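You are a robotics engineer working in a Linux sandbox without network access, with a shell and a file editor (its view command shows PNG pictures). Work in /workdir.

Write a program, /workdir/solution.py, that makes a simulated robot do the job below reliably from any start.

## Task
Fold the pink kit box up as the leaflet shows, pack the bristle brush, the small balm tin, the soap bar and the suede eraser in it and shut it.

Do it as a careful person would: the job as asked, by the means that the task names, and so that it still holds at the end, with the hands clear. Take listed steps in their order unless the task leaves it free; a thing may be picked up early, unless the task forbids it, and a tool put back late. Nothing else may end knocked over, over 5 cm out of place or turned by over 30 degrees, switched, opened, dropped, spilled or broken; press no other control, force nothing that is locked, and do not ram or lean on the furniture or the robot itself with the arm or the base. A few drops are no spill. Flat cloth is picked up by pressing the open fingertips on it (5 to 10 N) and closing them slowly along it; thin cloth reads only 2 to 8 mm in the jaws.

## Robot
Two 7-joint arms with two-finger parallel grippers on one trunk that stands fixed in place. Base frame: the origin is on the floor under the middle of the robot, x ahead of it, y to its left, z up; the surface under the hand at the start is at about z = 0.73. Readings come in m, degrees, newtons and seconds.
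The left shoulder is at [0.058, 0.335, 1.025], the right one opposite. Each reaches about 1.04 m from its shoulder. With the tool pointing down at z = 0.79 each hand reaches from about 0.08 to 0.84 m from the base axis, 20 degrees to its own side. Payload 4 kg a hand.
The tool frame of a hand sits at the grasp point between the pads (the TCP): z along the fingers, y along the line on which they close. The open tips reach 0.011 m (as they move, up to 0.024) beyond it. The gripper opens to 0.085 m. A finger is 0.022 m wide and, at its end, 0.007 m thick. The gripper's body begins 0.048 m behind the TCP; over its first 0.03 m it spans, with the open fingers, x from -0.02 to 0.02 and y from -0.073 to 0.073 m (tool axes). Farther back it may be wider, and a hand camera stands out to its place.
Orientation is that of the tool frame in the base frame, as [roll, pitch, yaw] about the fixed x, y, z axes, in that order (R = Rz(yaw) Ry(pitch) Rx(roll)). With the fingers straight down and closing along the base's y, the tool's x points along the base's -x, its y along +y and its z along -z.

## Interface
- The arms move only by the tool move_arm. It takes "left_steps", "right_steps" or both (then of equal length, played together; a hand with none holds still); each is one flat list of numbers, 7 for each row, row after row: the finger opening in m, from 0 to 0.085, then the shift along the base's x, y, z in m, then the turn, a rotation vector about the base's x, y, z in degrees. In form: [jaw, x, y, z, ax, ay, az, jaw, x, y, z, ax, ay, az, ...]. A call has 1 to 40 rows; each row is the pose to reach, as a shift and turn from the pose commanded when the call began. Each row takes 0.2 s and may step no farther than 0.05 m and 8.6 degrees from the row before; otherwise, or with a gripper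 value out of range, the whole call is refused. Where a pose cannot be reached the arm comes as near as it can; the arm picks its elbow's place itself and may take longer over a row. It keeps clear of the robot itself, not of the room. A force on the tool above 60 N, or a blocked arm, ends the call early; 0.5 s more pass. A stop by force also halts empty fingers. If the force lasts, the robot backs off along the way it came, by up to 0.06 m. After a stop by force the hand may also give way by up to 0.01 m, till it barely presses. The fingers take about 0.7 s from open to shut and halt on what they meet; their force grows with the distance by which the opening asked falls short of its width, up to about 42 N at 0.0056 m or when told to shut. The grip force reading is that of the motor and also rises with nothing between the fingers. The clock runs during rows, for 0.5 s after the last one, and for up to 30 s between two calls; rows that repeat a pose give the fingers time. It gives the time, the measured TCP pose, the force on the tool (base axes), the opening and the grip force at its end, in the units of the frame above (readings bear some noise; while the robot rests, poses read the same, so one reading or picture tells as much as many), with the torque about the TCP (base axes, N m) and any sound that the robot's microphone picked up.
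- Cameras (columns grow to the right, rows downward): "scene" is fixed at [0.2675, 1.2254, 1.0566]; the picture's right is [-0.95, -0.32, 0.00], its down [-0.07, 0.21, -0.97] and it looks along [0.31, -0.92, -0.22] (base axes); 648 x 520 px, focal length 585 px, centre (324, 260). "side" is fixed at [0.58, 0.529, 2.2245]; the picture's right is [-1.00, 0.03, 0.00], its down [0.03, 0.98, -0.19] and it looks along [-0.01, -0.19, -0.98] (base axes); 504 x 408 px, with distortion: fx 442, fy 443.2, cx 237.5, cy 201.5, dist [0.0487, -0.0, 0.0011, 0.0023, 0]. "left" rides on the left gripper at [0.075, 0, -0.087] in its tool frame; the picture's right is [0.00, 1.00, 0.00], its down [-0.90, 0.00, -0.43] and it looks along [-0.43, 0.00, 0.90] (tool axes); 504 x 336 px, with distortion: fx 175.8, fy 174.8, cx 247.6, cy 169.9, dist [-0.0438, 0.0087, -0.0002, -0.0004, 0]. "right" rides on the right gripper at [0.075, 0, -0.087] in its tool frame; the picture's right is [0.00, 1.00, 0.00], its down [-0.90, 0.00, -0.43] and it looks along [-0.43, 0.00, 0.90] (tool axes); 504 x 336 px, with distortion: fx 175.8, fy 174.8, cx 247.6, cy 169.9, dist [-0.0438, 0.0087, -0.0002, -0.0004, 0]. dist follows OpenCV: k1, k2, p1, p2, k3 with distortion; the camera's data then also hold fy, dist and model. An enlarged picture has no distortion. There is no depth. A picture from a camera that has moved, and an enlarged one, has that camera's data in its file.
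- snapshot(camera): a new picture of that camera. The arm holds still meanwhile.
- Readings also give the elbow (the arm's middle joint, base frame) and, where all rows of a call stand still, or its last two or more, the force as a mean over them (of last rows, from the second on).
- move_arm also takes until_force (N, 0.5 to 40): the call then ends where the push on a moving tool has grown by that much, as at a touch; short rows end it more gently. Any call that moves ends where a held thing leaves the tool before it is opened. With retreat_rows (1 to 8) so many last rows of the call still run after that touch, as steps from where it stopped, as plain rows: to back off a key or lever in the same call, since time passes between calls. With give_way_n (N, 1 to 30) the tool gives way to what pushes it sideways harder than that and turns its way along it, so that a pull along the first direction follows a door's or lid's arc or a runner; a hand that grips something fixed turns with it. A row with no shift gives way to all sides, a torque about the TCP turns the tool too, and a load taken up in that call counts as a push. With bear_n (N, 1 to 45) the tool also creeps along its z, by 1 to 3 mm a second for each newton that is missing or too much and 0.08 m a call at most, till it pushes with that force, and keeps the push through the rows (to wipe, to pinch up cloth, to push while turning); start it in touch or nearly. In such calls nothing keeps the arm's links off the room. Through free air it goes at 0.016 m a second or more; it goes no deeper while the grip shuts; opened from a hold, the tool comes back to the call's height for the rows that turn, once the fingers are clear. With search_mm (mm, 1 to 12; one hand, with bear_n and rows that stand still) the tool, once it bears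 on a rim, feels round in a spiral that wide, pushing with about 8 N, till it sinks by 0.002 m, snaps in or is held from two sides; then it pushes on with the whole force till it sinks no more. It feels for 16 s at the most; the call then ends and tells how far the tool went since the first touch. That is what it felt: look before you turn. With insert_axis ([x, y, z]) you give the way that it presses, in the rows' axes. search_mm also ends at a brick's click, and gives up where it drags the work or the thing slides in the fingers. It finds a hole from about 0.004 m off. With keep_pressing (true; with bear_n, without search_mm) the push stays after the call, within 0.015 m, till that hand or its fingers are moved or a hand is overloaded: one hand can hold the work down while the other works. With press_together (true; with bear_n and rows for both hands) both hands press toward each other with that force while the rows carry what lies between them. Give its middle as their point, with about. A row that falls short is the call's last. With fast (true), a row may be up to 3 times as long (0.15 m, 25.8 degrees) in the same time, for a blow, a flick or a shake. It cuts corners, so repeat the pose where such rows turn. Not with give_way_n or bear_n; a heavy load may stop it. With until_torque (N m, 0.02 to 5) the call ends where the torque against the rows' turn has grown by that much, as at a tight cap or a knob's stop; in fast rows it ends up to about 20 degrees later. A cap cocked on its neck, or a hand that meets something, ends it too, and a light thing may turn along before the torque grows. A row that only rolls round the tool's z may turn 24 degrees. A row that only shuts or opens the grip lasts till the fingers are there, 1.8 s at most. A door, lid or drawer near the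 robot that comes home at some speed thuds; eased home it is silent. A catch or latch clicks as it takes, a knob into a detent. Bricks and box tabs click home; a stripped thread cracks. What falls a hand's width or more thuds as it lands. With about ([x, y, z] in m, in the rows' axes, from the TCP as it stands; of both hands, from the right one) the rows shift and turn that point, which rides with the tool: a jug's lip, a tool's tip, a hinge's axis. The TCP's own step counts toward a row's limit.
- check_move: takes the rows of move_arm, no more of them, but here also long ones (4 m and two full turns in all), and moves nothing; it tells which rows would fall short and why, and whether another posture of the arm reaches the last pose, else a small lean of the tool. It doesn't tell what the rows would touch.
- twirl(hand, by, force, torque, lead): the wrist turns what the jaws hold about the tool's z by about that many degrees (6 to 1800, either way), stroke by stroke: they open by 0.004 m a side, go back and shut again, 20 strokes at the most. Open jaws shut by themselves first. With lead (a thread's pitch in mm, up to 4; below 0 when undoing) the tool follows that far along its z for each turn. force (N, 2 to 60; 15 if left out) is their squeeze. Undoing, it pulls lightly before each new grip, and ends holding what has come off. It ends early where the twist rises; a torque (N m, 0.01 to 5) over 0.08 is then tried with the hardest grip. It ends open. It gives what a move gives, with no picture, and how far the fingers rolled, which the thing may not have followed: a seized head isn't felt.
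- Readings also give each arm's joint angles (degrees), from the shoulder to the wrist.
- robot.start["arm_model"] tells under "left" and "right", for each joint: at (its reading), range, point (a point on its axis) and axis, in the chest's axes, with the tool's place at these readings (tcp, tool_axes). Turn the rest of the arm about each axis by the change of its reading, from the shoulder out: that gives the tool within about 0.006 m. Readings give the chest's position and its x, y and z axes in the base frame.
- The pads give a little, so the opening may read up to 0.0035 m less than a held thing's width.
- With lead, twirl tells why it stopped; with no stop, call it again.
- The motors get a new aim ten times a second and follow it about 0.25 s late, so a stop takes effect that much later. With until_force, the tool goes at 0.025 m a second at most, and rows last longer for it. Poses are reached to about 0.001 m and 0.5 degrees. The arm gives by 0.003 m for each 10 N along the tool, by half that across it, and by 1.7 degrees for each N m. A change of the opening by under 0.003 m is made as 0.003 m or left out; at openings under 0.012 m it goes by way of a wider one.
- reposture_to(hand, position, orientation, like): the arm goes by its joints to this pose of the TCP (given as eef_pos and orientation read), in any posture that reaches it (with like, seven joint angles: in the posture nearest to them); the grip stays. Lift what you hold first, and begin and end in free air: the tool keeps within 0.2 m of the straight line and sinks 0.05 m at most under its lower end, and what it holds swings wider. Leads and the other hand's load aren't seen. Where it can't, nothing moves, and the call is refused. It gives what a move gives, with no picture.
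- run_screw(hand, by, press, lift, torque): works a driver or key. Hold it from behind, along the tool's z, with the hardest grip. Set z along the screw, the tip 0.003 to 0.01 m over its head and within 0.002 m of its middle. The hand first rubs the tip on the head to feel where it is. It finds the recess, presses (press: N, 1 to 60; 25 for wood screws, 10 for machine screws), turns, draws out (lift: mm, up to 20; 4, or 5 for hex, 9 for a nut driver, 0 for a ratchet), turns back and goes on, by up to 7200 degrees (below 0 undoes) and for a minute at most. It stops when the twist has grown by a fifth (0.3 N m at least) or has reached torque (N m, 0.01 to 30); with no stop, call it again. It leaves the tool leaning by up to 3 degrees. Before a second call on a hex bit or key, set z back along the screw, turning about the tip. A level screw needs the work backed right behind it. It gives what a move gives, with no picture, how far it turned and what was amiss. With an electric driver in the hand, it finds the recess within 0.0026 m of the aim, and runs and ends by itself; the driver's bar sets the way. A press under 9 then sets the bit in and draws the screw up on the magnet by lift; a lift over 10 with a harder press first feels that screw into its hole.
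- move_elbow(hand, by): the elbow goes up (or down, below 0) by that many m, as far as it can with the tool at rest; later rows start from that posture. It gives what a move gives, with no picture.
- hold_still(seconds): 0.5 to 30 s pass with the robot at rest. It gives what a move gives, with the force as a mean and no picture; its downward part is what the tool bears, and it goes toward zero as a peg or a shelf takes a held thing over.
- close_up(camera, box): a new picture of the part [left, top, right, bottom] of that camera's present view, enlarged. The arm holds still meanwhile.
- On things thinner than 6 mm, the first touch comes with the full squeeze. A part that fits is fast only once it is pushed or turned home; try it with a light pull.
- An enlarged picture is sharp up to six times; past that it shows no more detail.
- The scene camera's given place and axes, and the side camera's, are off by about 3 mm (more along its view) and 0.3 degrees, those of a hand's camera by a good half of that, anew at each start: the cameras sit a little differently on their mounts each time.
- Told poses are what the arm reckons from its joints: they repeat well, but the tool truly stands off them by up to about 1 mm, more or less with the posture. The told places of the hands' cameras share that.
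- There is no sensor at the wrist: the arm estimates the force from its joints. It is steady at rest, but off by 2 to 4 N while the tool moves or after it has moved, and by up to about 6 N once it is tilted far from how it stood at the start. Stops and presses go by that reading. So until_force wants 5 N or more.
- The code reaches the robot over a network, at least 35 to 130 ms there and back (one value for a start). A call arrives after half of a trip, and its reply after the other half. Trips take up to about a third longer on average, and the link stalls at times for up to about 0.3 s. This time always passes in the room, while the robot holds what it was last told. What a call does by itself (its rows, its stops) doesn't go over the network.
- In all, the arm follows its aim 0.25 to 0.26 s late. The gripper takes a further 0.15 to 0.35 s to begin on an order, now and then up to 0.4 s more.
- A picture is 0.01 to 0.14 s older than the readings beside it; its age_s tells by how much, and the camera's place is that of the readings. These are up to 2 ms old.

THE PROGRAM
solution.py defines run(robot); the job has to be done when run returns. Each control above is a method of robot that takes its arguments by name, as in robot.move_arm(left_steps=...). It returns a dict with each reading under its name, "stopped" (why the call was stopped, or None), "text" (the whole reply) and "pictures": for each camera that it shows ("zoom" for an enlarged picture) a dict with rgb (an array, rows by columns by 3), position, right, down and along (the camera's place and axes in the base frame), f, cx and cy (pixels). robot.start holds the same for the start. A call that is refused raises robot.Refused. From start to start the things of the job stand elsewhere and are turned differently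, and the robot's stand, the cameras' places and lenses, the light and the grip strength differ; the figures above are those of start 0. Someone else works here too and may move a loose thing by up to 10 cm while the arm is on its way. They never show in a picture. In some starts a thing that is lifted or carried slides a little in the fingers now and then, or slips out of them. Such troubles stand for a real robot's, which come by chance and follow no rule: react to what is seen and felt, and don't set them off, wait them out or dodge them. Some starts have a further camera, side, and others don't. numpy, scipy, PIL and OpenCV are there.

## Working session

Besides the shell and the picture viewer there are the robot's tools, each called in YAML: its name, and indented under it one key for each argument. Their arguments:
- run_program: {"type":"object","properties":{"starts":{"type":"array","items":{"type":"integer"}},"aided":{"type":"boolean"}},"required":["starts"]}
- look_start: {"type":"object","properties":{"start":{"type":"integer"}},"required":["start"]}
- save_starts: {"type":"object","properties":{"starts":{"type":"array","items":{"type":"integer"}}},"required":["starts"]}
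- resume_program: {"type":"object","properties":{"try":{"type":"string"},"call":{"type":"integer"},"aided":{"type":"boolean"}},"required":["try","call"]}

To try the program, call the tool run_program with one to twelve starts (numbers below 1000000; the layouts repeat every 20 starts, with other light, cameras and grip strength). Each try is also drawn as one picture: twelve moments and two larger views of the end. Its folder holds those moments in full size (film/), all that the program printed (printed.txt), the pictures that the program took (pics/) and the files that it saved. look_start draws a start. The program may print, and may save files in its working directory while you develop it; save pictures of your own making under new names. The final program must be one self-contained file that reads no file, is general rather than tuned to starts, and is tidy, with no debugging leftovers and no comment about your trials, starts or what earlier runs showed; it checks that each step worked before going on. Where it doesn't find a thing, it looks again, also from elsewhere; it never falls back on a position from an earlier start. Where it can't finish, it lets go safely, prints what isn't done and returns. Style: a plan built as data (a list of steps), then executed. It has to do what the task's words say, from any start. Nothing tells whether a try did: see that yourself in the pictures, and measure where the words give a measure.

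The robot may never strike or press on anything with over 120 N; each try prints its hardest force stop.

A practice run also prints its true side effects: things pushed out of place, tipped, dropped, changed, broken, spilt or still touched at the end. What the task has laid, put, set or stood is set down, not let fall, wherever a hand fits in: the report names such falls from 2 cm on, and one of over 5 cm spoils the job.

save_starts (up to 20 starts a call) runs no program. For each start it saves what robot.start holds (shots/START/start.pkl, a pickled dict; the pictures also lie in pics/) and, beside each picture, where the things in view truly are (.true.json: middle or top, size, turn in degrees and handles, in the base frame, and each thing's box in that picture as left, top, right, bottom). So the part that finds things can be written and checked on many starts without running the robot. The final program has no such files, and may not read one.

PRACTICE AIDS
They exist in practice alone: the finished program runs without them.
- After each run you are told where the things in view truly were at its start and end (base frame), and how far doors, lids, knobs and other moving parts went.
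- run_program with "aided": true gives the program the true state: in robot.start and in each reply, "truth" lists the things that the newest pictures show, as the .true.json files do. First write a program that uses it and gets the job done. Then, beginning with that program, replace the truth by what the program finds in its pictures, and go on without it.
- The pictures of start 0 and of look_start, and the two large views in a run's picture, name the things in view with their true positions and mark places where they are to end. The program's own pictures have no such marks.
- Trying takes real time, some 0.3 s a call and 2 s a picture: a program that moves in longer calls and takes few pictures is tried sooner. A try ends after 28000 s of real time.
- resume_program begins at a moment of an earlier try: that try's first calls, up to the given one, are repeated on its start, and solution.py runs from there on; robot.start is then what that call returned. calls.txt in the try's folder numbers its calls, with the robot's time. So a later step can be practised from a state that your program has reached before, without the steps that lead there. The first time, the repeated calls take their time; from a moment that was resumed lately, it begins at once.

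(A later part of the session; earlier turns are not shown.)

run_program:
  starts: [0,9,6,14,7]
  aided: true

```text
start 0: the program ran to its end; ended at 188 s after 97 calls; force stops 0; side effects: none; picture: runs/036_start0/film.png
truly, at the start (base frame, m): pink kit box middle [0.499, 0.218, 0.731], turned -90.0 degrees; bristle brush middle [0.555, -0.11, 0.749], turned -90.0 degrees; pink kit box inside top [0.501, 0.218, 0.733], turned -90.0 degrees; small balm tin middle [0.48, -0.045, 0.748], turned -90.0 degrees; soap bar middle [0.475, -0.138, 0.748], turned -86.0 degrees; suede eraser middle [0.402, -0.08, 0.747], turned -95.0 degrees; pink kit box left side middle [0.5, 0.334, 0.731], turned to 0.0 degrees (shut 90.0, open 0.0); pink kit box front wall middle [0.398, 0.219, 0.731], turned to -0.0 degrees (shut 90.0, open 0.0); pink kit box wall top middle [0.37, 0.219, 0.731], turned to -0.0 degrees (shut 90.0, open 0.0); pink kit box back wall middle [0.6, 0.218, 0.731], turned to -0.0 degrees (shut 90.0, open 0.0); pink kit box left front ear middle [0.397, 0.335, 0.731], turned to -0.0 degrees (shut 90.0, open 0.0); pink kit box inner wall middle [0.343, 0.219, 0.731], turned to 0.0 degrees (shut 90.0, open 0.0); pink kit box left back ear middle [0.6, 0.334, 0.731], turned to 0.0 degrees (shut 90.0, open 0.0); pink kit box right side middle [0.498, 0.102, 0.731], turned to 0.0 degrees (shut 90.0, open 0.0); pink kit box right front ear middle [0.396, 0.103, 0.731], turned to -0.0 degrees (shut 90.0, open 0.0); goods board middle [0.48, -0.09, 0.734], turned -90.0 degrees
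truly, at the end (base frame, m): pink kit box middle [0.635, 0.204, 0.731], turned -96.0 degrees; bristle brush middle [0.555, -0.11, 0.749], turned -90.0 degrees; pink kit box inside top [0.637, 0.204, 0.733], turned -96.0 degrees; small balm tin middle [0.48, -0.045, 0.748], turned -90.0 degrees; soap bar middle [0.475, -0.138, 0.748], turned -86.0 degrees; suede eraser middle [0.402, -0.08, 0.747], turned -95.0 degrees; pink kit box right back ear middle [0.705, 0.122, 0.764], turned to 81.0 degrees (shut 90.0, open 0.0); pink kit box left back ear middle [0.73, 0.273, 0.763], turned to 58.6 degrees (shut 90.0, open 0.0); pink kit box right side middle [0.625, 0.104, 0.755], turned to 69.8 degrees (shut 90.0, open 0.0); pink kit box left side middle [0.645, 0.304, 0.755], turned to 69.1 degrees (shut 90.0, open 0.0); pink kit box inner wall middle [0.535, 0.214, 0.798], turned to 41.1 degrees (shut 90.0, open 0.0); pink kit box right front ear middle [0.55, 0.139, 0.764], turned to 80.5 degrees (shut 90.0, open 0.0); pink kit box left front ear middle [0.566, 0.284, 0.765], turned to 82.6 degrees (shut 90.0, open 0.0); pink kit box wall top middle [0.527, 0.215, 0.773], turned to 21.0 degrees (shut 90.0, open 0.0); pink kit box back wall middle [0.736, 0.194, 0.732], turned to 2.1 degrees (shut 90.0, open 0.0); pink kit box front wall middle [0.543, 0.213, 0.751], turned to 50.6 degrees (shut 90.0, open 0.0)
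truly, parts that move: pink kit box left side turns from 90 (shut) to 0 (open) degrees: 0 at the start, 0 to 136.1 on the way, 69.1 at the end; pink kit box front wall turns from 90 (shut) to 0 (open) degrees: -0 at the start, -0.1 to 90.7 on the way, 50.6 at the end; pink kit box wall top turns from 90 (shut) to 0 (open) degrees: -0 at the start, -0 to 45.6 on the way, 21 at the end; pink kit box back wall turns from 90 (shut) to 0 (open) degrees: -0 at the start, -0 to 13.6 on the way, 2.1 at the end; pink kit box left front ear turns from 90 (shut) to 0 (open) degrees: -0 at the start, -2.7 to 156.2 on the way, 82.6 at the end; pink kit box inner wall turns from 90 (shut) to 0 (open) degrees: 0 at the start, 0 to 72.1 on the way, 41.1 at the end; pink kit box left back ear turns from 90 (shut) to 0 (open) degrees: 0 at the start, -2.7 to 164.3 on the way, 58.6 at the end; pink kit box right side turns from 90 (shut) to 0 (open) degrees: 0 at the start, 0 to 136.7 on the way, 69.8 at the end
-1.8  3.8]
[73] ears: sL=69 sR=90 feL?=82 feR=85 beL=59 beR=80 fw=32 in=26 box 621,211,-3 | l err[ 1.   0.9 -0. ] F[0.4 3.3 0.2]
[77] ears: sL=69 sR=92 feL?=82 feR=88 beL=59 beR=78 fw=32 in=26 box 620,210,-2 | l err[ 4.8 -2.1 13.6] F[-0.7  2.8 17.7]
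[78] off: sL=69 sR=92 feL?=82 feR=88 beL=59 beR=79 fw=32 in=26 box 620,210,-2
[80] crease: sL=76 sR=92 fw=91 top=46 in=35 box 625,212,-4 | l err[ 4.1 -1.5 13.1] F[ 0.6  3.7 14.8] | r err[-3.8  4.9 20.9] F[-11.7  -4.5  26.3]
[81] open: sL?=76 sR=92 fw=90 top=34 in=38 box 625,212,-4 | r err[-0.3  0.6 -0.8] F[0.3 0.2 2.2]
[82] roll -32 48 w=74.4 g=2.1: sL?=76 sR=92 fw=88 top=34 in=44 box 625,212,-4 | r err[1.7 2.2 3.9] F[4.8 0.2 9.5]
[83] roll -30 38 w=63.5 g=1.9: sL=75 sR=92 fw=86 top=36 in=46 box 625,212,-4 | r err[1.3 1.3 3.1] F[4.8 1.  5.7]
[84] roll -33 28 w=45.9 g=5.8: sL=76 sR=92 fw=90 top=33 in=45 box 625,212,-4 | r err[-2.2  2.6  5.9] F[-0.7  2.1 11.6]
[85] roll -41 18 w=45.9 g=15.7: sL=76 sR=92 fw=88 top=32 in=48 box 625,212,-4 | r err[-0.2  3.5  8.8] F[-0.4  2.2 12.3]
[86] roll -50 13 w=45.9 g=15.1: sL=76 sR=92 fw=86 top=32 in=50 box 625,212,-4 | r err[ 2.4  3.4 13. ] F[ 1.6 -0.5 14.7]
[87] roll -60 13 w=45.0 g=19.7: sL=76 sR=92 fw=81 top=28 in=61 box 625,212,-4 | r err[ 2.   3.9 11.7] F[ 1.9  1.  14.3]
[88] roll -69 13 w=44.3 g=17.1: sL=77 sR=92 fw=77 top=25 in=67 box 625,212,-4 | r err[ 3.1  3.9 11.1] F[ 3.9  2.  12.4]
[89] roll -74 13 w=44.0 g=15.4: sL=78 sR=92 fw=74 top=26 in=71 box 625,212,-4 | r err[ 0.7  3.9 10.4] F[ 1.1  0.8 13.4]
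[90] open: sL=78 sR=92 fw=73 top=26 in=72 box 625,212,-4 | l err[ 4.1 -1.5 12.9] F[ 0.1  3.8 15.1] | r err[-0.2  3.8 11.3] F[ 0.6  0.6 15. ]
[91] over: sL?=78 sR=91 fw=69 top=22 in=68 bw=12 box 619,209,-4 tilt 11 | l err[ 2.5 -1.1 10.6] F[-3.6  4.4 14. ] | r err[-0.6  0.2 -0.5] F[1.1 0.1 1.3]
[92] lock: sL?=78 sR=92 fw=79 top=22 in=67 bw=3 box 619,209,-4 tilt 3 | l err[ 0.7 -0.6  9.8] F[-7.2  5.7 15.4] | r err[ 0.2  0.3 -0.2] F[ 2.5 -0.3  2.8]
   STOP 93 stopped in row 2 (right hand): the held thing left the tool; the commanded pose is now the measured one
   STOP 94 stopped in row 4 (right hand): the held thing left the tool; the commanded pose is now the measured one
[94] free: sL=69 sR=70 fw=52 top=21 in=41 bw=2 box 635,204,-6
   NOTE 95 right hand out of reach, approached as far as the arm can: row 17 (row 17: joint 4 at its end (1 is at the shoulder); short by 0.013 m and 0.0 degrees)
[97] == LOOK locked t=187.4: sL=69 sR=70 fw=51 top=21 in=41 bw=2 box 635,204,-6

start 9: the program ran to its end; ended at 167 s after 99 calls; force stops 0; side effects: none; picture: runs/036_start9/film.png
truly, at the start (base frame, m): pink kit box middle [0.561, 0.262, 0.731], turned -92.0 degrees; bristle brush middle [0.605, -0.06, 0.749], turned -90.0 degrees; pink kit box inside top [0.563, 0.262, 0.733], turned -92.0 degrees; small balm tin middle [0.53, 0.005, 0.748], turned -90.0 degrees; soap bar middle [0.525, -0.088, 0.748], turned -86.0 degrees; suede eraser middle [0.452, -0.03, 0.747], turned -95.0 degrees; pink kit box left side middle [0.565, 0.378, 0.731], turned to 0.0 degrees (shut 90.0, open 0.0); pink kit box left front ear middle [0.463, 0.382, 0.731], turned to -0.0 degrees (shut 90.0, open 0.0); pink kit box front wall middle [0.46, 0.266, 0.731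], turned to -0.0 degrees (shut 90.0, open 0.0); pink kit box wall top middle [0.432, 0.267, 0.731], turned to -0.0 degrees (shut 90.0, open 0.0); pink kit box inner wall middle [0.405, 0.268, 0.731], turned to 0.0 degrees (shut 90.0, open 0.0); pink kit box left back ear middle [0.666, 0.375, 0.731], turned to 0.0 degrees (shut 90.0, open 0.0); pink kit box back wall middle [0.663, 0.259, 0.731], turned to -0.0 degrees (shut 90.0, open 0.0); pink kit box right side middle [0.557, 0.146, 0.731], turned to 0.0 degrees (shut 90.0, open 0.0); pink kit box right front ear middle [0.455, 0.15, 0.731], turned to -0.0 degrees (shut 90.0, open 0.0); goods board middle [0.53, -0.04, 0.734], turned -90.0 degrees
truly, at the end (base frame, m): pink kit box middle [0.595, 0.273, 0.732], turned -92.0 degrees; bristle brush middle [0.605, -0.06, 0.749], turned -90.0 degrees; pink kit box inside top [0.597, 0.273, 0.733], turned -92.0 degrees; small balm tin middle [0.53, 0.005, 0.748], turned -90.0 degrees; soap bar middle [0.525, -0.088, 0.748], turned -86.0 degrees; suede eraser middle [0.452, -0.03, 0.747], turned -95.0 degrees; pink kit box right front ear middle [0.513, 0.203, 0.765], turned to 79.3 degrees (shut 90.0, open 0.0); pink kit box left front ear middle [0.52, 0.35, 0.765], turned to 80.9 degrees (shut 90.0, open 0.0); pink kit box front wall middle [0.494, 0.278, 0.732], turned to -0.0 degrees (shut 90.0, open 0.0); pink kit box inner wall middle [0.441, 0.28, 0.742], turned to 25.6 degrees (shut 90.0, open 0.0); pink kit box wall top middle [0.466, 0.279, 0.732], turned to 0.9 degrees (shut 90.0, open 0.0); pink kit box right side middle [0.591, 0.173, 0.755], turned to 69.1 degrees (shut 90.0, open 0.0); pink kit box right back ear middle [0.691, 0.169, 0.754],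 turned to -1.1 degrees (shut 90.0, open 0.0); pink kit box back wall middle [0.696, 0.269, 0.732], turned to -0.0 degrees (shut 90.0, open 0.0); pink kit box left side middle [0.599, 0.374, 0.754], turned to 68.5 degrees (shut 90.0, open 0.0); pink kit box left back ear middle [0.7, 0.37, 0.754], turned to -1.4 degrees (shut 90.0, open 0.0)
truly, parts that move: pink kit box left side turns from 90 (shut) to 0 (open) degrees: 0 at the start, 0 to 135.6 on the way, 68.5 at the end; pink kit box left front ear turns from 90 (shut) to 0 (open) degrees: -0 at the start, -2.1 to 153.7 on the way, 80.9 at the end; pink kit box front wall turns from 90 (shut) to 0 (open) degrees: -0 at the start, -0.1 to 13.6 on the way, -0 at the end; pink kit box wall top turns from 90 (shut) to 0 (open) degrees: -0 at the start, -0 to 10.2 on the way, 0.9 at the end; pink kit box inner wall turns from 90 (shut) to 0 (open) degrees: 0 at the start, 0 to 57.8 on the way, 25.6 at the end; pink kit box left back ear turns from 90 (shut) to 0 (open) degrees: 0 at the start, -3.1 to 0 on the way, -1.4 at the end; pink kit box back wall turns from 90 (shut) to 0 (open) degrees: -0 at the start, -0 to 0.1 on the way, -0 at the end; pink kit box right side turns from 90 (shut) to 0 (open) degrees: 0 at the start, 0 to 136.2 on the way, 69.1 at the end
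 68 right hand out of reach, approached as far as the arm can: row 1 (row 1: the arm would meet the other arm; short by 0.016 m and 0.0 degrees)
[68] front rest: sL=69 sR=69 fw=14 top=10 in=51 box 567,268,-2
   NOTE 70 right hand out of reach, approached as far as the arm can: row 5 (row 5: joint 4 at its end (1 is at the shoulder); short by 0.008 m and 0.0 degrees)
[72] == LOOK front t=118.5: sL=69 sR=69 in=26 box 595,268,-1
[74] around: sL=69 sR=89 feL?=81 feR=79 in=26 box 595,269,-1 | r err[-0.5  0.5  1.2] F[-0.6 -0.1  2.8]
[75] ears: sL=68 sR=90 feL?=81 feR=79 in?=26 box 594,269,-2 | l err[-0.2 -0.4  0.7] F[0.  0.5 1.8]
[79] ears: sL=68 sR=90 feL?=81 feR=79 in?=26 box 594,269,-2 | l err[ 0.4 -0.4  0.4] F[-0.4  0.8  0.8]
[80] off: sL=68 sR=69 feL?=81 feR=79 in?=26 box 595,273,-2
[82] crease: sL?=68 sR=69 in=26 box 595,273,-2 | l err[ 0.4 -0.4  0.4] F[ 0.4 -0.1  0.7] | r err[ 0.3 -0.4 -0.4] F[0.7 1.6 1.8]
[83] open: sL?=68 sR=69 in=26 box 595,273,-2 | r err[-1.8  1.7 -0. ] F[-1.   1.6  1. ]
[84] roll -32 48 w=72.5 g=0.1: sL?=68 sR=69 in=26 box 595,273,-2 | r err[-0.   0.1  0. ] F[-0.1  0.5  1.9]
[85] roll -30 38 w=60.5 g=0.1: sL?=68 sR=69 in=26 box 595,273,-2 | r err[-0.2 -0.1  0.2] F[-0.3  0.9  1.3]
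[86] roll -33 28 w=45.2 g=0.0: sL?=68 sR=69 in=26 box 595,273,-2 | r err[0.1 0.2 0.3] F[0.8 1.2 1.2]
[87] roll -41 18 w=37.2 g=0.0: sL?=68 sR=69 in=26 box 595,273,-2 | r err[ 0.1  0.  -0.3] F[0.5 1.  0.4]
[88] roll -50 13 w=28.5 g=0.1: sL?=68 sR=69 in=26 box 595,273,-2 | r err[-0.3  0.  -0.2] F[0.5 1.6 1.8]
[89] roll -60 13 w=18.5 g=0.1: sL?=68 sR=69 in=26 box 595,273,-2 | r err[ 0.  -0.3  0. ] F[ 0.9  1.7 -0.1]
[90] roll -69 13 w=8.8 g=0.2: sL?=68 sR=69 in=26 box 595,273,-2 | r err[-0.1  0.2  0.8] F[ 0.7 -0.3 -0.3]
[91] roll -74 13 w=0.0 g=32.4: sL?=68 sR=69 in=26 box 595,273,-2 | r err[-0.1 -0.3  0.5] F[0.2 0.5 0.3]
[92] open: sL?=68 sR=69 in=26 box 595,273,-2 | l err[ 0.4 -0.4  0.4] F[ 0.3  0.2 -0.5] | r err[ 0.1 -0.4  0.4] F[-0.1  0.3  1.1]
[93] over: sL?=68 sR=69 in=26 box 595,273,-2 | l err[ 0.4 -0.4  0.5] F[ 0.2  0.1 -0.6] | r err[-0.3  0.7  0.4] F[0.  0.1 0.5]
[94] lock: sL?=68 sR=69 in=26 box 595,273,-2 | l err[ 0.4 -0.4  0.5] F[ 0.2  0.1 -0.6] | r err[-0.3  0.3 -0.6] F[-0.3  0.4  1.4]
[96] free: sL?=68 sR=69 in=26 box 595,273,-2
   NOTE 97 right hand out of reach, approached as far as the arm can: row 5 (row 5: joint 4 at its end (1 is at the shoulder); short by 0.018 m and 0.0 degrees)
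[99] == LOOK locked t=166.7: sL=68 sR=69 in=26 box 595,273,-2

start 6: the program ran to its end; ended at 184 s after 95 calls; force stops 0; side effects: ck box roll is still touched; ck box inner is still touched; picture: runs/036_start6/film.png
truly, at the start (base frame, m): pink kit box middle [0.485, 0.055, 0.731], turned -90.0 degrees; bristle brush middle [0.555, -0.26, 0.749], turned -90.0 degrees; pink kit box inside top [0.487, 0.055, 0.733], turned -90.0 degrees; small balm tin middle [0.48, -0.195, 0.748], turned -90.0 degrees; soap bar middle [0.475, -0.288, 0.748], turned -86.0 degrees; suede eraser middle [0.402, -0.23, 0.747], turned -95.0 degrees; pink kit box back wall middle [0.587, 0.055, 0.731], turned to -0.0 degrees (shut 90.0, open 0.0); pink kit box left side middle [0.485, 0.171, 0.731], turned to 0.0 degrees (shut 90.0, open 0.0); pink kit box left back ear middle [0.586, 0.171, 0.731], turned to 0.0 degrees (shut 90.0, open 0.0); pink kit box front wall middle [0.384, 0.055, 0.731], turned to -0.0 degrees (shut 90.0, open 0.0); pink kit box lid middle [0.683, 0.055, 0.731], turned to 0.0 degrees (shut 90.0, open 0.0); pink kit box left lid wing middle [0.686, 0.161, 0.731], turned to 0.0 degrees (shut 90.0, open 0.0); pink kit box left front ear middle [0.383, 0.171, 0.731], turned to -0.0 degrees (shut 90.0, open 0.0); pink kit box right side middle [0.485, -0.061, 0.731], turned to 0.0 degrees (shut 90.0, open 0.0); pink kit box right back ear middle [0.586, -0.061, 0.731], turned to 0.0 degrees (shut 90.0, open 0.0); pink kit box wall top middle [0.356, 0.055, 0.731], turned to -0.0 degrees (shut 90.0, open 0.0)
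truly, at the end (base frame, m): pink kit box middle [0.623, -0.029, 0.855], turned -90.0 degrees; bristle brush middle [0.555, -0.26, 0.749], turned -90.0 degrees; pink kit box inside top [0.625, -0.029, 0.856], turned -90.0 degrees; small balm tin middle [0.48, -0.195, 0.748], turned -90.0 degrees; soap bar middle [0.475, -0.288, 0.748], turned -86.0 degrees; suede eraser middle [0.402, -0.23, 0.747], turned -95.0 degrees; pink kit box inner wall middle [0.537, -0.036, 0.965], turned to -4.4 degrees (shut 90.0, open 0.0); pink kit box wall top middle [0.537, -0.034, 0.937], turned to 24.3 degrees (shut 90.0, open 0.0); pink kit box front wall middle [0.545, -0.033, 0.911], turned to 44.1 degrees (shut 90.0, open 0.0); pink kit box right front ear middle [0.568, -0.107, 0.914], turned to 81.7 degrees (shut 90.0, open 0.0); pink kit box left front ear middle [0.566, 0.04, 0.922], turned to 80.9 degrees (shut 90.0, open 0.0); pink kit box left side middle [0.632, 0.07, 0.881], turned to 69.0 degrees (shut 90.0, open 0.0); pink kit box right side middle [0.633, -0.131, 0.87], turned to 68.0 degrees (shut 90.0, open 0.0); pink kit box right back ear middle [0.706, -0.104, 0.848], turned to 84.0 degrees (shut 90.0, open 0.0); pink kit box left back ear middle [0.705, 0.046, 0.856], turned to 83.2 degrees (shut 90.0, open 0.0); pink kit box back wall middle [0.715, -0.027, 0.812], turned to 1.9 degrees (shut 90.0, open 0.0)
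truly, parts that move: pink kit box back wall turns from 90 (shut) to 0 (open) degrees: -0 at the start, -0 to 8.9 on the way, 1.9 at the end; pink kit box left side turns from 90 (shut) to 0 (open) degrees: 0 at the start, 0 to 135.9 on the way, 69 at the end; pink kit box left back ear turns from 90 (shut) to 0 (open) degrees: 0 at the start, -2.5 to 159.5 on the way, 83.2 at the end; pink kit box front wall turns from 90 (shut) to 0 (open) degrees: -0 at the start, -0.1 to 90.6 on the way, 44.1 at the end; pink kit box lid turns from 90 (shut) to 0 (open) degrees: 0 at the start, -0.1 to 0 on the way, -0.1 at the end; pink kit box left lid wing turns from 90 (shut) to 0 (open) degrees: 0 at the start, 0 to 0 on the way, 0 at the end; pink kit box left front ear turns from 90 (shut) to 0 (open) degrees: -0 at the start, -2.5 to 158.9 on the way, 80.9 at the end; pink kit box right side turns from 90 (shut) to 0 (open) degrees: 0 at the start, 0 to 134.6 on the way, 68 at the end
8 sR=67 fw=78 top=13 in=54 box 488,55,0 | r err[ 0.7 -0.1  2. ] F[-1.2 -0.8  3.4]
[64] front rest: sL=68 sR=67 fw=36 in=26 box 487,55,0
[68] == LOOK front t=122.8: sL=68 sR=67 fw?=35 in=26 box 486,56,0
[70] around: sL=68 sR=83 feL?=81 feR=81 beL=84 beR=84 fw=35 in=26 box 486,59,0 | r err[-0.3  0.3  0.6] F[ 0.2  1.  -0.8]
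[71] ears: sL=83 sR=84 feL?=81 feR=81 beL=83 beR=83 fw=35 in=26 box 486,59,0 | l err[ 0.4 -0.1  2.4] F[0.7 0.8 3.5]
[75] ears: sL=92 sR=92 feL?=81 feR=88 beL=79 beR=79 fw=32 in=26 box 486,58,0 | l err[ 4.1 -3.  14.8] F[ 0.5  0.2 20.3]
[76] off: sL=92 sR=92 feL?=81 feR=88 beL=79 beR=79 fw=32 in=26 box 486,58,0 tilt 1
[78] crease: sL=92 sR=92 fw=90 top=68 in=54 box 486,58,0 | l err[ 4.2 -3.  14.3] F[ 1.1  0.6 19.6] | r err[4.2 1.5 9.2] F[ 0.4  3.5 12.1]
[79] open: sL?=92 sR=92 fw=85 top=49 in=38 box 486,58,0 | r err[-0.5 -0.2 -0. ] F[-1.5 -0.1  0.4]
[80] roll -32 48 w=72.0 g=0.5: sL?=92 sR=92 fw=90 top=57 in=42 box 486,58,0 | r err[-0.1  0.2  0.7] F[-1.7  0.6  2.3]
[81] roll -30 38 w=60.5 g=1.4: sL=92 sR=92 fw=74 top=32 in=27 box 486,58,0 | r err[-0.6  0.1  0.1] F[-3.4  0.5  0.8]
[82] roll -33 28 w=45.9 g=0.9: sL=92 sR=92 fw=88 top=32 in=27 box 486,58,0 | r err[-0.7  0.   0.2] F[-2.8  0.6  1.3]
[83] roll -41 18 w=44.8 g=20.4: sL=92 sR=92 fw=88 top=20 in=38 box 486,58,0 | r err[-0.4  0.2  9.1] F[-5.3 -2.8 18. ]
[84] roll -50 13 w=46.5 g=16.6: sL=92 sR=92 fw=88 top=22 in=38 box 486,58,0 | r err[ 2.4  0.9 11.1] F[-2.2 -2.6 19.3]
[85] roll -60 13 w=47.3 g=15.7: sL=92 sR=92 fw=78 top=30 in=42 box 486,58,0 | r err[-0.3  0.8  7.9] F[-4.1 -1.2 14.6]
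[86] roll -69 13 w=46.8 g=15.9: sL?=92 sR=92 fw=71 top=34 in=45 box 486,58,0 | r err[-1.4  0.9  6.1] F[-5.  -2.  13.2]
[87] roll -74 13 w=46.8 g=15.7: sL?=92 sR=92 fw=71 top=34 in=45 box 486,58,0 | r err[-1.   0.9  6.3] F[-5.  -1.7 13.3]
[88] open: sL?=92 sR=92 fw=70 top=34 in=45 box 487,58,0 | l err[ 4.2 -3.2 13.8] F[ 1.1  0.2 18.9] | r err[-2.   0.8  7.8] F[-6.8 -3.  14.5]
   STOP 89 stopped in row 4 (right hand): the held thing left the tool; the commanded pose is now the measured one
[89] over: sL?=92 sR=90 fw=88 top=12 in=-10 box 489,58,0 | l err[0. 0. 0.] F[-0.6 -0.7  3.6] | r err[0. 0. 0.] F[-3.5  1.7  3.1]
[90] lock: sL?=92 sR=89 fw=91 top=28 in=-28 box 489,58,0 | l err[ 0.  -0.3  0.4] F[-0.1 -0.7  3.8] | r err[ 2.7  2.6 20.7] F[-6.8 -1.9 39.2]
[92] free: sL=69 sR=68 fw=59 top=28 in=-5 bw=4 box 509,55,0 tilt 8
[95] == LOOK locked t=184.0: sL=69 sR=68 fw=44 top=24 in=-4 bw=2 box 623,-29,0 tilt 26

start 14: the program ran to its end; ended at 168 s after 93 calls; force stops 0; side effects: none; picture: runs/036_start14/film.png
truly, at the start (base frame, m): pink kit box middle [0.458, 0.115, 0.731], turned -85.0 degrees; bristle brush middle [0.505, -0.21, 0.749], turned -90.0 degrees; pink kit box inside top [0.459, 0.116, 0.733], turned -85.0 degrees; small balm tin middle [0.43, -0.145, 0.748], turned -90.0 degrees; soap bar middle [0.425, -0.238, 0.748], turned -86.0 degrees; suede eraser middle [0.352, -0.18, 0.747], turned -95.0 degrees; pink kit box right side middle [0.467, 0.0, 0.731], turned to 0.0 degrees (shut 90.0, open 0.0); pink kit box right front ear middle [0.365, -0.009, 0.731], turned to -0.0 degrees (shut 90.0, open 0.0); pink kit box front wall middle [0.357, 0.107, 0.731], turned to -0.0 degrees (shut 90.0, open 0.0); pink kit box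 right back ear middle [0.568, 0.008, 0.731], turned to 0.0 degrees (shut 90.0, open 0.0); pink kit box back wall middle [0.559, 0.124, 0.731], turned to -0.0 degrees (shut 90.0, open 0.0); pink kit box wall top middle [0.329, 0.105, 0.731], turned to -0.0 degrees (shut 90.0, open 0.0); pink kit box inner wall middle [0.302, 0.102, 0.731], turned to 0.0 degrees (shut 90.0, open 0.0); pink kit box left side middle [0.448, 0.231, 0.731], turned to 0.0 degrees (shut 90.0, open 0.0); pink kit box left front ear middle [0.346, 0.223, 0.731], turned to -0.0 degrees (shut 90.0, open 0.0); pink kit box left back ear middle [0.548, 0.239, 0.731], turned to 0.0 degrees (shut 90.0, open 0.0)
truly, at the end (base frame, m): pink kit box middle [0.602, 0.134, 0.732], turned -83.0 degrees; bristle brush middle [0.505, -0.21, 0.749], turned -90.0 degrees; pink kit box inside top [0.604, 0.134, 0.733], turned -83.0 degrees; small balm tin middle [0.43, -0.145, 0.748], turned -90.0 degrees; soap bar middle [0.425, -0.238, 0.748], turned -86.0 degrees; suede eraser middle [0.352, -0.18, 0.747], turned -95.0 degrees; pink kit box left front ear middle [0.515, 0.197, 0.765], turned to 79.5 degrees (shut 90.0, open 0.0); pink kit box right front ear middle [0.533, 0.051, 0.765], turned to 80.2 degrees (shut 90.0, open 0.0); pink kit box inner wall middle [0.462, 0.117, 0.777], turned to 17.5 degrees (shut 90.0, open 0.0); pink kit box left side middle [0.59, 0.233, 0.755], turned to 69.3 degrees (shut 90.0, open 0.0); pink kit box wall top middle [0.48, 0.119, 0.757], turned to 0.9 degrees (shut 90.0, open 0.0); pink kit box right side middle [0.614, 0.034, 0.754], turned to 68.5 degrees (shut 90.0, open 0.0); pink kit box front wall middle [0.504, 0.122, 0.744], turned to 29.5 degrees (shut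 90.0, open 0.0); pink kit box left back ear middle [0.671, 0.218, 0.764], turned to 78.3 degrees (shut 90.0, open 0.0); pink kit box right back ear middle [0.697, 0.067, 0.763], turned to 61.9 degrees (shut 90.0, open 0.0); pink kit box back wall middle [0.702, 0.146, 0.732], turned to -0.0 degrees (shut 90.0, open 0.0)
truly, parts that move: pink kit box right side turns from 90 (shut) to 0 (open) degrees: 0 at the start, 0 to 136.8 on the way, 68.5 at the end; pink kit box right front ear turns from 90 (shut) to 0 (open) degrees: -0 at the start, -4 to 158.5 on the way, 80.2 at the end; pink kit box front wall turns from 90 (shut) to 0 (open) degrees: -0 at the start, -0.1 to 85.5 on the way, 29.5 at the end; pink kit box right back ear turns from 90 (shut) to 0 (open) degrees: 0 at the start, -4 to 157.9 on the way, 61.9 at the end; pink kit box back wall turns from 90 (shut) to 0 (open) degrees: -0 at the start, -0 to 0.1 on the way, -0 at the end; pink kit box wall top turns from 90 (shut) to 0 (open) degrees: -0 at the start, -0 to 12.9 on the way, 0.9 at the end; pink kit box inner wall turns from 90 (shut) to 0 (open) degrees: 0 at the start, 0 to 41 on the way, 17.5 at the end; pink kit box left side turns from 90 (shut) to 0 (open) degrees: 0 at the start, 0 to 136.9 on the way, 69.3 at the end
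1,116,5 | r err[ 0.1 -0.5 -0.5] F[ 0.6  1.5 -0.4]
[61] front up: sL=68 sR=68 fw=86 top=13 in=41 box 461,116,5 | r err[0.  0.7 2.2] F[-2.  -0.2  3.5]
[62] front rest: sL=68 sR=68 fw=40 top=2 in=20 box 460,116,5
[66] == LOOK front t=117.3: sL=68 sR=68 fw=40 top=2 in=20 box 459,116,5
[68] around: sL=68 sR=90 feL?=80 feR=86 beL=80 beR=71 fw=39 top=2 in=20 box 458,117,5 | r err[-0.4  0.7  0.4] F[0.8 1.1 3.5]
[69] ears: sL=86 sR=90 feL?=80 feR=86 beL=80 beR=71 fw=38 top=2 in=20 box 458,116,5 | l err[-0.4 -0.3  0.5] F[0.2 0.9 1.6]
   STOP 73 stopped in row 1 (left hand): the held thing left the tool; the commanded pose is now the measured one
[73] ears: sL=92 sR=90 feL?=80 feR=86 beL=76 beR=60 fw=38 top=2 in=20 box 457,116,5 | l err[0. 0. 0.] F[ 0.6 -2.4  1.9]
[74] off: sL=92 sR=69 feL?=80 feR=81 beL=75 beR=61 fw=38 top=2 in?=20 box 456,121,5
[76] crease: sL=69 sR=68 fw=37 top=2 in=20 box 562,132,7 | l err[ 0.3  1.2 -0.8] F[ 2.  -1.  -0.3] | r err[ 0.6 -0.2 -0.6] F[-0.8  1.5  0.4]
[77] open: sL=69 sR=68 fw=41 top=2 in=20 box 571,132,7 | r err[ 0.  -0.3 -0.1] F[-1.  -0.2  0.1]
[78] roll -32 48 w=72.5 g=0.1: sL=69 sR=68 fw=41 top=2 in=20 box 581,132,7 | r err[ 0.3 -0.8 -0.4] F[-0.5  1.8 -0.5]
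[79] roll -30 38 w=59.9 g=0.1: sL=69 sR=68 fw=40 top=2 in=20 box 589,134,7 | r err[ 0.6  0.1 -0.1] F[-2.5  0.7  0.5]
[80] roll -33 28 w=45.1 g=0.1: sL=69 sR=68 fw=33 top=2 in=19 box 599,134,7 | r err[ 0.3 -0.2 -0.4] F[-1.4  1.1 -0.2]
[81] roll -41 18 w=37.4 g=0.1: sL=69 sR=68 fw=28 in=18 box 602,134,7 | r err[ 0.2 -0.5  0.2] F[0.7 0.6 0.8]
[82] roll -50 13 w=28.1 g=0.1: sL=69 sR=68 fw=30 in=18 box 602,134,7 | r err[ 0.2 -0.5 -0.3] F[-0.6  1.2 -0.3]
[83] roll -60 13 w=18.1 g=0.1: sL=69 sR=68 fw=30 in=18 box 602,134,7 | r err[ 0.1 -0.   0. ] F[0.  0.9 0.4]
[84] roll -69 13 w=8.5 g=0.1: sL=69 sR=68 fw=30 in=18 box 602,134,7 | r err[ 0.2 -0.3 -0.1] F[-0.3  0.  -0.5]
[85] roll -74 13 w=0.0 g=23.1: sL=69 sR=68 fw=30 in=18 box 602,134,7 | r err[ 0.7 -0.2  0.3] F[-0.3  0.  -0.5]
[86] open: sL=69 sR=68 fw=30 in=18 box 602,134,7 | l err[ 0.3  1.2 -0.9] F[ 2.1 -1.7 -0.4] | r err[ 0.4 -0.4 -0.2] F[ 0.1  0.4 -0.2]
[87] over: sL=69 sR=68 fw=30 in=18 box 602,134,7 | l err[ 0.3  1.2 -0.9] F[ 2.  -1.7 -0.4] | r err[ 0.2  0.2 -0.5] F[-0.7  1.   0.8]
[88] lock: sL=69 sR=68 fw=30 in=18 box 602,134,7 | l err[ 0.3  1.2 -0.9] F[ 2.  -1.7 -0.4] | r err[ 0.1  0.1 -0.2] F[-0.6  1.5  1. ]
[90] free: sL=69 sR=68 fw=30 in=18 box 602,134,7
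[93] == LOOK locked t=167.8: sL=69 sR=68 fw=30 in=18 box 602,134,7

start 7: the program ran to its end; ended at 183 s after 98 calls; force stops 0; side effects: none; picture: runs/036_start7/film.png
truly, at the start (base frame, m): pink kit box middle [0.567, 0.167, 0.731], turned -91.0 degrees; bristle brush middle [0.605, -0.16, 0.749], turned -90.0 degrees; pink kit box inside top [0.569, 0.167, 0.733], turned -91.0 degrees; small balm tin middle [0.53, -0.095, 0.748], turned -90.0 degrees; soap bar middle [0.525, -0.188, 0.748], turned -86.0 degrees; suede eraser middle [0.452, -0.13, 0.747], turned -95.0 degrees; goods board middle [0.53, -0.14, 0.734], turned -90.0 degrees; pink kit box left front ear middle [0.467, 0.285, 0.731], turned to -0.0 degrees (shut 90.0, open 0.0); pink kit box front wall middle [0.466, 0.168, 0.731], turned to -0.0 degrees (shut 90.0, open 0.0); pink kit box wall top middle [0.438, 0.169, 0.731], turned to -0.0 degrees (shut 90.0, open 0.0); pink kit box left side middle [0.569, 0.283, 0.731], turned to 0.0 degrees (shut 90.0, open 0.0); pink kit box inner wall middle [0.411, 0.169, 0.731], turned to 0.0 degrees (shut 90.0, open 0.0); pink kit box right front ear middle [0.463, 0.052, 0.731], turned to -0.0 degrees (shut 90.0, open 0.0); pink kit box left back ear middle [0.67, 0.282, 0.731], turned to 0.0 degrees (shut 90.0, open 0.0); pink kit box back wall middle [0.669, 0.166, 0.731], turned to -0.0 degrees (shut 90.0, open 0.0); pink kit box right side middle [0.566, 0.051, 0.731], turned to 0.0 degrees (shut 90.0, open 0.0)
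truly, at the end (base frame, m): pink kit box middle [0.592, 0.169, 0.732], turned -97.0 degrees; bristle brush middle [0.605, -0.16, 0.749], turned -90.0 degrees; pink kit box inside top [0.594, 0.169, 0.733], turned -97.0 degrees; small balm tin middle [0.53, -0.095, 0.748], turned -90.0 degrees; soap bar middle [0.525, -0.188, 0.748], turned -86.0 degrees; suede eraser middle [0.452, -0.13, 0.747], turned -95.0 degrees; pink kit box left back ear middle [0.685, 0.235, 0.763], turned to 67.2 degrees (shut 90.0, open 0.0); pink kit box right back ear middle [0.667, 0.082, 0.763], turned to 64.0 degrees (shut 90.0, open 0.0); pink kit box left side middle [0.604, 0.269, 0.755], turned to 69.4 degrees (shut 90.0, open 0.0); pink kit box right side middle [0.58, 0.07, 0.755], turned to 69.6 degrees (shut 90.0, open 0.0); pink kit box left front ear middle [0.523, 0.252, 0.765], turned to 79.9 degrees (shut 90.0, open 0.0); pink kit box right front ear middle [0.505, 0.106, 0.765], turned to 79.9 degrees (shut 90.0, open 0.0); pink kit box back wall middle [0.693, 0.157, 0.731], turned to 0.0 degrees (shut 90.0, open 0.0); pink kit box right lid wing middle [0.778, 0.04, 0.732], turned to 0.0 degrees (shut 90.0, open 0.0); pink kit box left lid wing middle [0.804, 0.249, 0.732], turned to 0.0 degrees (shut 90.0, open 0.0); pink kit box lid middle [0.788, 0.145, 0.731], turned to 0.0 degrees (shut 90.0, open 0.0)
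truly, parts that move: pink kit box left front ear turns from 90 (shut) to 0 (open) degrees: -0 at the start, -2.6 to 157.9 on the way, 79.9 at the end; pink kit box front wall turns from 90 (shut) to 0 (open) degrees: -0 at the start, -0.2 to 14.5 on the way, -0 at the end; pink kit box wall top turns from 90 (shut) to 0 (open) degrees: -0 at the start, -0 to 11.3 on the way, 0.9 at the end; pink kit box left side turns from 90 (shut) to 0 (open) degrees: 0 at the start, 0 to 136 on the way, 69.4 at the end; pink kit box inner wall turns from 90 (shut) to 0 (open) degrees: 0 at the start, 0 to 54.3 on the way, 25.1 at the end; pink kit box right front ear turns from 90 (shut) to 0 (open) degrees: -0 at the start, -3.1 to 157.7 on the way, 79.9 at the end; pink kit box left back ear turns from 90 (shut) to 0 (open) degrees: 0 at the start, -3 to 157 on the way, 67.2 at the end; pink kit box back wall turns from 90 (shut) to 0 (open) degrees: -0 at the start, -0 to 0.1 on the way, 0 at the end
  NOTE 66 right hand out of reach, approached as far as the arm can: row 11 (row 11: the arm would meet the other arm; short by 0.004 m and 0.0 degrees)
[66] front up: sL=70 sR=70 fw=14 top=11 in=51 box 563,167,-7 | r err[0. 0. 0.] F[-1.5 -1.6  1.6]
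   NOTE 67 right hand out of reach, approached as far as the arm can: row 1 (row 1: the arm would meet the other arm; short by 0.02 m and 0.0 degrees)
[67] front rest: sL=70 sR=70 fw=14 top=11 in=51 box 563,167,-7
[71] == LOOK front t=126.4: sL=69 sR=70 in?=25 box 592,164,-6
[73] around: sL=69 sR=90 feL?=80 feR=80 beL=71 beR=64 in=25 box 592,165,-6 | r err[2.4 0.8 0.6] F[ 2.1 -0.3  2. ]
[74] ears: sL=85 sR=90 feL?=80 feR=80 beL=71 beR=64 in?=25 box 592,165,-6 | l err[-0.3 -0.3  0.2] F[ 0.6 -1.   3.4]
[78] ears: sL=70 sR=90 feL?=80 feR=80 beL=67 beR=64 in?=25 box 592,165,-6 | l err[-0.1 -0.4  0. ] F[-0.7  0.8  1.3]
[79] off: sL=69 sR=70 feL?=80 feR=80 beL=67 beR=64 in?=25 box 592,169,-7
[81] crease: sL?=69 sR=70 in=25 box 592,169,-7 | l err[-0.  -0.2  0.1] F[-0.5  1.1  1.3] | r err[ 2.2 -0.6 -0.9] F[ 1.5 -0.4  0.6]
[82] open: sL?=69 sR=70 in=25 box 592,169,-7 | r err[ 1.6 -0.2 -0.1] F[0.1 0.2 1. ]
[83] roll -32 48 w=72.4 g=0.1: sL?=69 sR=70 in=25 box 592,169,-7 | r err[ 2.1 -0.4 -0.3] F[-0.8 -0.8  0. ]
[84] roll -30 38 w=60.4 g=0.0: sL?=69 sR=70 in=25 box 592,169,-7 | r err[ 2.2 -0.7 -0.8] F[-0.7  0.6 -0.5]
[85] roll -33 28 w=45.6 g=0.1: sL?=69 sR=70 in=25 box 592,169,-7 | r err[ 2.4 -0.3 -0.1] F[-0.7 -0.8  0.1]
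[86] roll -41 18 w=37.6 g=0.0: sL?=69 sR=70 in=25 box 592,169,-7 | r err[ 2.4  0.  -0.1] F[-0.3  0.1 -0.8]
[87] roll -50 13 w=27.5 g=0.1: sL?=69 sR=70 in=25 box 592,169,-7 | r err[ 1.9 -0.5 -0.4] F[ 0.4  0.1 -0.9]
[88] roll -60 13 w=17.7 g=0.1: sL?=69 sR=70 in=25 box 592,169,-7 | r err[ 2.  -0.8 -0.1] F[ 0.5  0.3 -0.1]
[89] roll -69 13 w=9.2 g=0.1: sL?=69 sR=70 in=25 box 592,169,-7 | r err[ 2.3 -0.4 -0.1] F[ 0.8 -0.6 -0.4]
[90] roll -74 13 w=0.0 g=21.3: sL?=69 sR=70 in=25 box 592,169,-7 | r err[ 2.8 -0.6  0.1] F[ 0.9 -0.6 -0.4]
[91] open: sL?=69 sR=70 in=25 box 592,169,-7 | l err[-0.  -0.2  0.1] F[0.5 1.6 0.4] | r err[ 2.  -0.1 -0.2] F[ 0.3 -0.1  0.9]
[92] over: sL?=69 sR=70 in=25 box 592,169,-7 | l err[-0.  -0.2  0.1] F[0.6 1.6 0.1] | r err[ 2.3 -0.3 -0.3] F[ 0.8 -1.   1.5]
[93] lock: sL?=69 sR=70 in=25 box 592,169,-7 | l err[-0.  -0.2  0.1] F[0.5 1.6 0.4] | r err[ 2.7 -0.5 -0.2] F[ 1.6 -0.7  1.2]
[95] free: sL=69 sR=70 in=25 box 592,169,-7
[98] == LOOK locked t=182.3: sL=69 sR=70 in?=25 box 592,169,-7
```

```bash
cd /workdir; for s in 0 9; do echo "=== $s"; sed -n '1,/around/p' runs/036_start$s/printed.txt | cut -c1-175 | sed 's/ feL=-*[0-9] / /; s/ err/ e/g' | grep -v ' rest:\| flip:\| up: sR=[0-9]* box'; done
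```

```text
=== 0
[4] == LOOK flat t=8.8:  box 499,218,0
[11] edge lag=19.2 shift=[-1.7  0.2]:  box 500,218,0 | l e[ 5.8  7.  19.8] F[-1.9 12.5 40.3] | r e[  0.4 -19.2   0.7] F[ -4.7 -27.5  10.7]
[15] over: sR=137 feR=-4 beR=-4 box 500,219,0 | r e[ 0.3 -3.2  0.5] F[-0.4 -6.3  4.5]
[18] ear: sR=62 feR=158 box 500,218,0 | r e[ 0.   0.7 -0. ] F[1.3 2.3 1.8]
[21] ear: sR=62 feR=80 beR=158 box 500,218,0 | r e[ 0.2  1.  -0. ] F[ 3.9 -0.8  1.3]
[24] nudge: sR=70 feR=80 beR=81 box 500,217,0
[28] == LOOK side_right t=51.9: sR=70 feR=80 beR=81 box 500,217,0
[36] edge lag=18.4 shift=[ 0.5 -0. ]: sR=70 feR=80 beR=81 box 502,219,0 | l e[-0.3 18.4  1.4] F[-2.7 28.5  3. ] | r e[ 9.3  2.  28.8] F[ 1.7 -7.4 38.2]
[37] up: sL=38 sR=70 feR=80 beR=81 box 502,219,0 | l e[-0.1 14.7  4.6] F[-4.2 22.  11.7]
[40] over: sL=136 sR=70 feR=80 beL=-3 beR=81 box 502,219,0 | l e[-1.1  3.1  1.2] F[-2.4  5.3  2.1]
[43] ear: sL=61 sR=70 feL=156 feR=80 beR=81 box 502,219,0 | l e[ 0.5 -0.3 -0.2] F[-1.7  2.   0.5]
[46] ear: sL=92 sR=70 feL=82 feR=80 beL=164 beR=81 box 505,219,-4 | l e[17.7  0.4 19.3] F[15.1  4.3 26.5]
[49] nudge: sL=69 sR=70 feL=82 feR=80 beL=58 beR=81 box 505,219,-3
[53] == LOOK side_left t=95.2: sL=69 sR=70 feL=82 feR=80 beL=58 beR=81 box 504,219,-3
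[62] edge lag=24.8 shift=[-1.3  0.4]: sL=69 sR=70 box 504,219,-4 | l e[14.9 -1.5 25.9] F[10.9  1.5 39.2] | r e[-24.7   2.4   1.2] F[-26.6  -5.2   9. ]
[63] up: sL=69 sR=70 top=5 in=58 box 505,219,-4 | r e[-8.4  1.7 10.3] F[-12.4  -4.1  18.3]
   NOTE 65 right hand out of reach, approached as far as the arm can: row 18 (row 18: the arm would meet the other arm; short by 0.008 m and 0.0 degrees)
[65] front up: sL=69 sR=69 fw=70 top=10 in=48 box 504,219,-4 | r e[0. 0. 0.] F[-0.3  0.1  4.3]
   NOTE 66 right hand out of reach, approached as far as the arm can: row 1 (row 1: the arm would meet the other arm; short by 0.008 m and 0.0 degrees)
[70] == LOOK front t=122.4: sL=69 sR=69 fw=32 in=26 box 621,211,-3
[72] around: sL=69 sR=90 feL?=82 feR=85 beL=59 beR=81 fw=32 in=26 box 621,211,-3 | r e[-0.1  0.4 -0.8] F[ 0.3 -1.8  3.8]
=== 9
[4] == LOOK flat t=8.7:  box 561,262,-2
[12] edge lag=19.6 shift=[-2.3 -0.2]:  box 563,264,-1 | l e[ 8.7  7.2 22.6] F[ 0.1  8.5 38.8] | r e[  2.  -19.7   0.6] F[ -7.2 -26.6  11.1]
[16] over: sR=136 feR=-3 beR=-3 box 563,264,-1 | r e[ 0.1 -3.1  1. ] F[-1.3 -5.2  4.9]
[19] ear: sR=61 feR=157 box 563,264,-1 | r e[-0.4 -0.3 -0.4] F[-0.4  1.6  0.7]
   NOTE 21 right hand out of reach, approached as far as the arm can: row 6 (row 6: joint 4 at its end (1 is at the shoulder); short by 0.02 m and 0.0 degrees)
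   NOTE 22 right hand out of reach, approached as far as the arm can: row 1 (row 1: joint 4 at its end (1 is at the shoulder); short by 0.034 m and 0.0 degrees)
[22] ear: sR=60 feR=80 box 563,264,-1 | r e[0. 0. 0.] F[-0.4  0.3  0.7]
   NOTE 23 right hand out of reach, approached as far as the arm can: row 1 (row 1: joint 4 at its end (1 is at the shoulder); short by 0.023 m and 1.0 degrees)
[25] nudge: sR=69 feR=80 box 563,263,-1
[29] == LOOK side_right t=49.4: sR=69 feR=80 box 563,263,-1
[37] edge lag=20.6 shift=[1.8 0.3]: sR=69 feR=80 box 565,266,-1 | l e[ 0.  20.6  1.3] F[-0.1 26.3  1.2] | r e[ 9.9  2.1 33.6] F[ -3.1 -11.5  37.8]
[38] up: sL=40 sR=69 feR=80 box 565,266,-1 | l e[-0.2 15.6  6.1] F[-2.4 19.3 10.3]
[41] over: sL=136 sR=69 feR=80 beL=-2 box 565,267,-1 | l e[0.2 3.1 2.1] F[-2.1  3.4  5.4]
[44] ear: sL=62 sR=69 feL=154 feR=80 box 565,267,-1 | l e[ 0.  -0.9  0.2] F[ 0.1 -0.3  0.5]
[47] ear: sL=53 sR=69 feL=81 feR=80 beL=-2 box 565,267,-1 | l e[ 0.2 -0.9 -0. ] F[-0.5 -0.4  0.4]
[50] nudge: sL=69 sR=69 feL=81 feR=80 beL=-2 box 565,268,-1
[54] == LOOK side_left t=92.8: sL=69 sR=69 feL=81 feR=80 beL=-2 box 565,267,-1
[64] edge lag=24.0 shift=[-3.9 -0.5]: sL=69 sR=69 box 568,268,-2 | l e[15.5 -1.6 27.5] F[10.6 -0.1 37.3] | r e[-23.9   4.6   0.9] F[-26.4  -2.3   8.3]
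[65] up: sL=69 sR=69 top=7 in=58 box 568,268,-2 | r e[-7.3  3.9 11.2] F[-12.5  -1.6  14.2]
   NOTE 67 right hand out of reach, approached as far as the arm can: row 11 (row 11: the arm would meet the other arm; short by 0.007 m and 0.0 degrees)
[67] front up: sL=69 sR=69 fw=14 top=10 in=51 box 567,268,-2 | r e[0. 0. 0.] F[-3.7 -0.4  0.8]
   NOTE 68 right hand out of reach, approached as far as the arm can: row 1 (row 1: the arm would meet the other arm; short by 0.016 m and 0.0 degrees)
   NOTE 70 right hand out of reach, approached as far as the arm can: row 5 (row 5: joint 4 at its end (1 is at the shoulder); short by 0.008 m and 0.0 degrees)
[72] == LOOK front t=118.5: sL=69 sR=69 in=26 box 595,268,-1
[74] around: sL=69 sR=89 feL?=81 feR=79 in=26 box 595,269,-1 | r e[-0.5  0.5  1.2] F[-0.6 -0.1  2.8]
```

```bash
cd /workdir && for s in 7 6 14; do echo "=== $s"; sed -n '1,/around/p' runs/036_start$s/printed.txt | cut -c1-175 | grep 'NOTE\|STOP\|LOOK\|front'; done
```

```text
=== 7
[4] == LOOK flat t=8.9:  box 567,167,-1
   NOTE 21 right hand out of reach, approached as far as the arm can: row 2 (row 2: joint 4 at its end (1 is at the shoulder); short by 0.011 m and 0.0 degrees)
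   NOTE 22 right hand out of reach, approached as far as the arm can: row 7 (row 7: joint 4 at its end (1 is at the shoulder); short by 0.009 m and 0.0 degrees)
[28] == LOOK side_right t=53.4: sR=70 feR=80 beR=64 box 560,166,-6
[53] == LOOK side_left t=98.6: sL=70 sR=70 feL=80 feR=80 beL=71 beR=64 box 560,167,-6
   NOTE 66 right hand out of reach, approached as far as the arm can: row 11 (row 11: the arm would meet the other arm; short by 0.004 m and 0.0 degrees)
[66] front up: sL=70 sR=70 fw=14 top=11 in=51 box 563,167,-7 | r err[0. 0. 0.] F[-1.5 -1.6  1.6]
   NOTE 67 right hand out of reach, approached as far as the arm can: row 1 (row 1: the arm would meet the other arm; short by 0.02 m and 0.0 degrees)
[67] front rest: sL=70 sR=70 fw=14 top=11 in=51 box 563,167,-7
[71] == LOOK front t=126.4: sL=69 sR=70 in?=25 box 592,164,-6
=== 6
[4] == LOOK flat t=8.5:  box 485,55,0
[28] == LOOK side_right t=50.8: sR=68 feR=81 beR=85 box 485,57,0
[52] == LOOK side_left t=93.8: sL=69 sR=68 feL=81 feR=81 beL=84 beR=84 box 485,56,0
[63] front up: sL=68 sR=67 fw=78 top=13 in=54 box 488,55,0 | r err[ 0.7 -0.1  2. ] F[-1.2 -0.8  3.4]
[64] front rest: sL=68 sR=67 fw=36 in=26 box 487,55,0
[68] == LOOK front t=122.8: sL=68 sR=67 fw?=35 in=26 box 486,56,0
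=== 14
[4] == LOOK flat t=8.8:  box 458,115,5
[27] == LOOK side_right t=49.4: sR=69 feR=81 beR=71 box 458,114,5
[51] == LOOK side_left t=91.0: sL=69 sR=69 feL=80 feR=81 beL=80 beR=71 box 458,115,5
[61] front up: sL=68 sR=68 fw=86 top=13 in=41 box 461,116,5 | r err[0.  0.7 2.2] F[-2.  -0.2  3.5]
[62] front rest: sL=68 sR=68 fw=40 top=2 in=20 box 460,116,5
[66] == LOOK front t=117.3: sL=68 sR=68 fw=40 top=2 in=20 box 459,116,5
```

```bash
cd /workdir && grep -l "s[RL]=1[4-7][0-9]" runs/*/printed.txt; grep -h "s[RL]=1[4-7][0-9]" -A1 runs/*/printed.txt | cut -c1-150 | head -30; echo; sed -n '1,/side_left/p' runs/036_start14/printed.txt | grep 'ear\|rest\|nudge' | cut -c1-150
```

```text
runs/017_start19/printed.txt
[16] over: sL=140 sR=68 feL=-11 beL=-11 box 440,157,0 | l err[-0.6  4.3 -8.7] F[-0.7 13.6  5.3]
[17] rest: sL=71 sR=68 box 440,157,0 | l err[ -0.4  -3.3 -10.2] F[ 1.5  0.7 -0.7]

[15] rest: sR=69 box 458,115,5 | r err[-0.6  0.7  0.1] F[0.  2.1 0.2]
[17] ear: sR=61 feR=158 box 458,115,5 | r err[-0.2  0.3 -0.5] F[-1.7  2.6  0.1]
[18] rest: sR=61 feR=81 box 458,115,5
[20] ear: sR=62 feR=81 beR=158 box 458,115,5 | r err[ 0.  -0.  -0.1] F[ 1.1  2.1 -0.3]
[21] rest: sR=54 feR=81 beR=71 box 458,115,5
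[23] nudge: sR=69 feR=81 beR=71 box 458,114,5
[39] rest: sL=69 sR=69 feR=81 beR=71 box 459,115,4 | l err[ 0.5 -0.6 -0.6] F[ 1.5 -1.1 -0.1]
[41] ear: sL=61 sR=69 feL=158 feR=81 beR=71 box 459,115,5 | l err[ 0.4 -0.1 -0. ] F[-0.4 -0.7 -1.5]
[42] rest: sL=61 sR=69 feL=80 feR=81 beR=71 box 459,115,5
[44] ear: sL=62 sR=69 feL=80 feR=81 beL=158 beR=71 box 459,115,5 | l err[-0.2 -1.2 -0.1] F[ 0.7 -2.  -0.8]
[45] rest: sL=62 sR=69 feL=80 feR=81 beL=80 beR=71 box 459,115,5
[47] nudge: sL=69 sR=69 feL=80 feR=81 beL=80 beR=71 box 459,115,5
```

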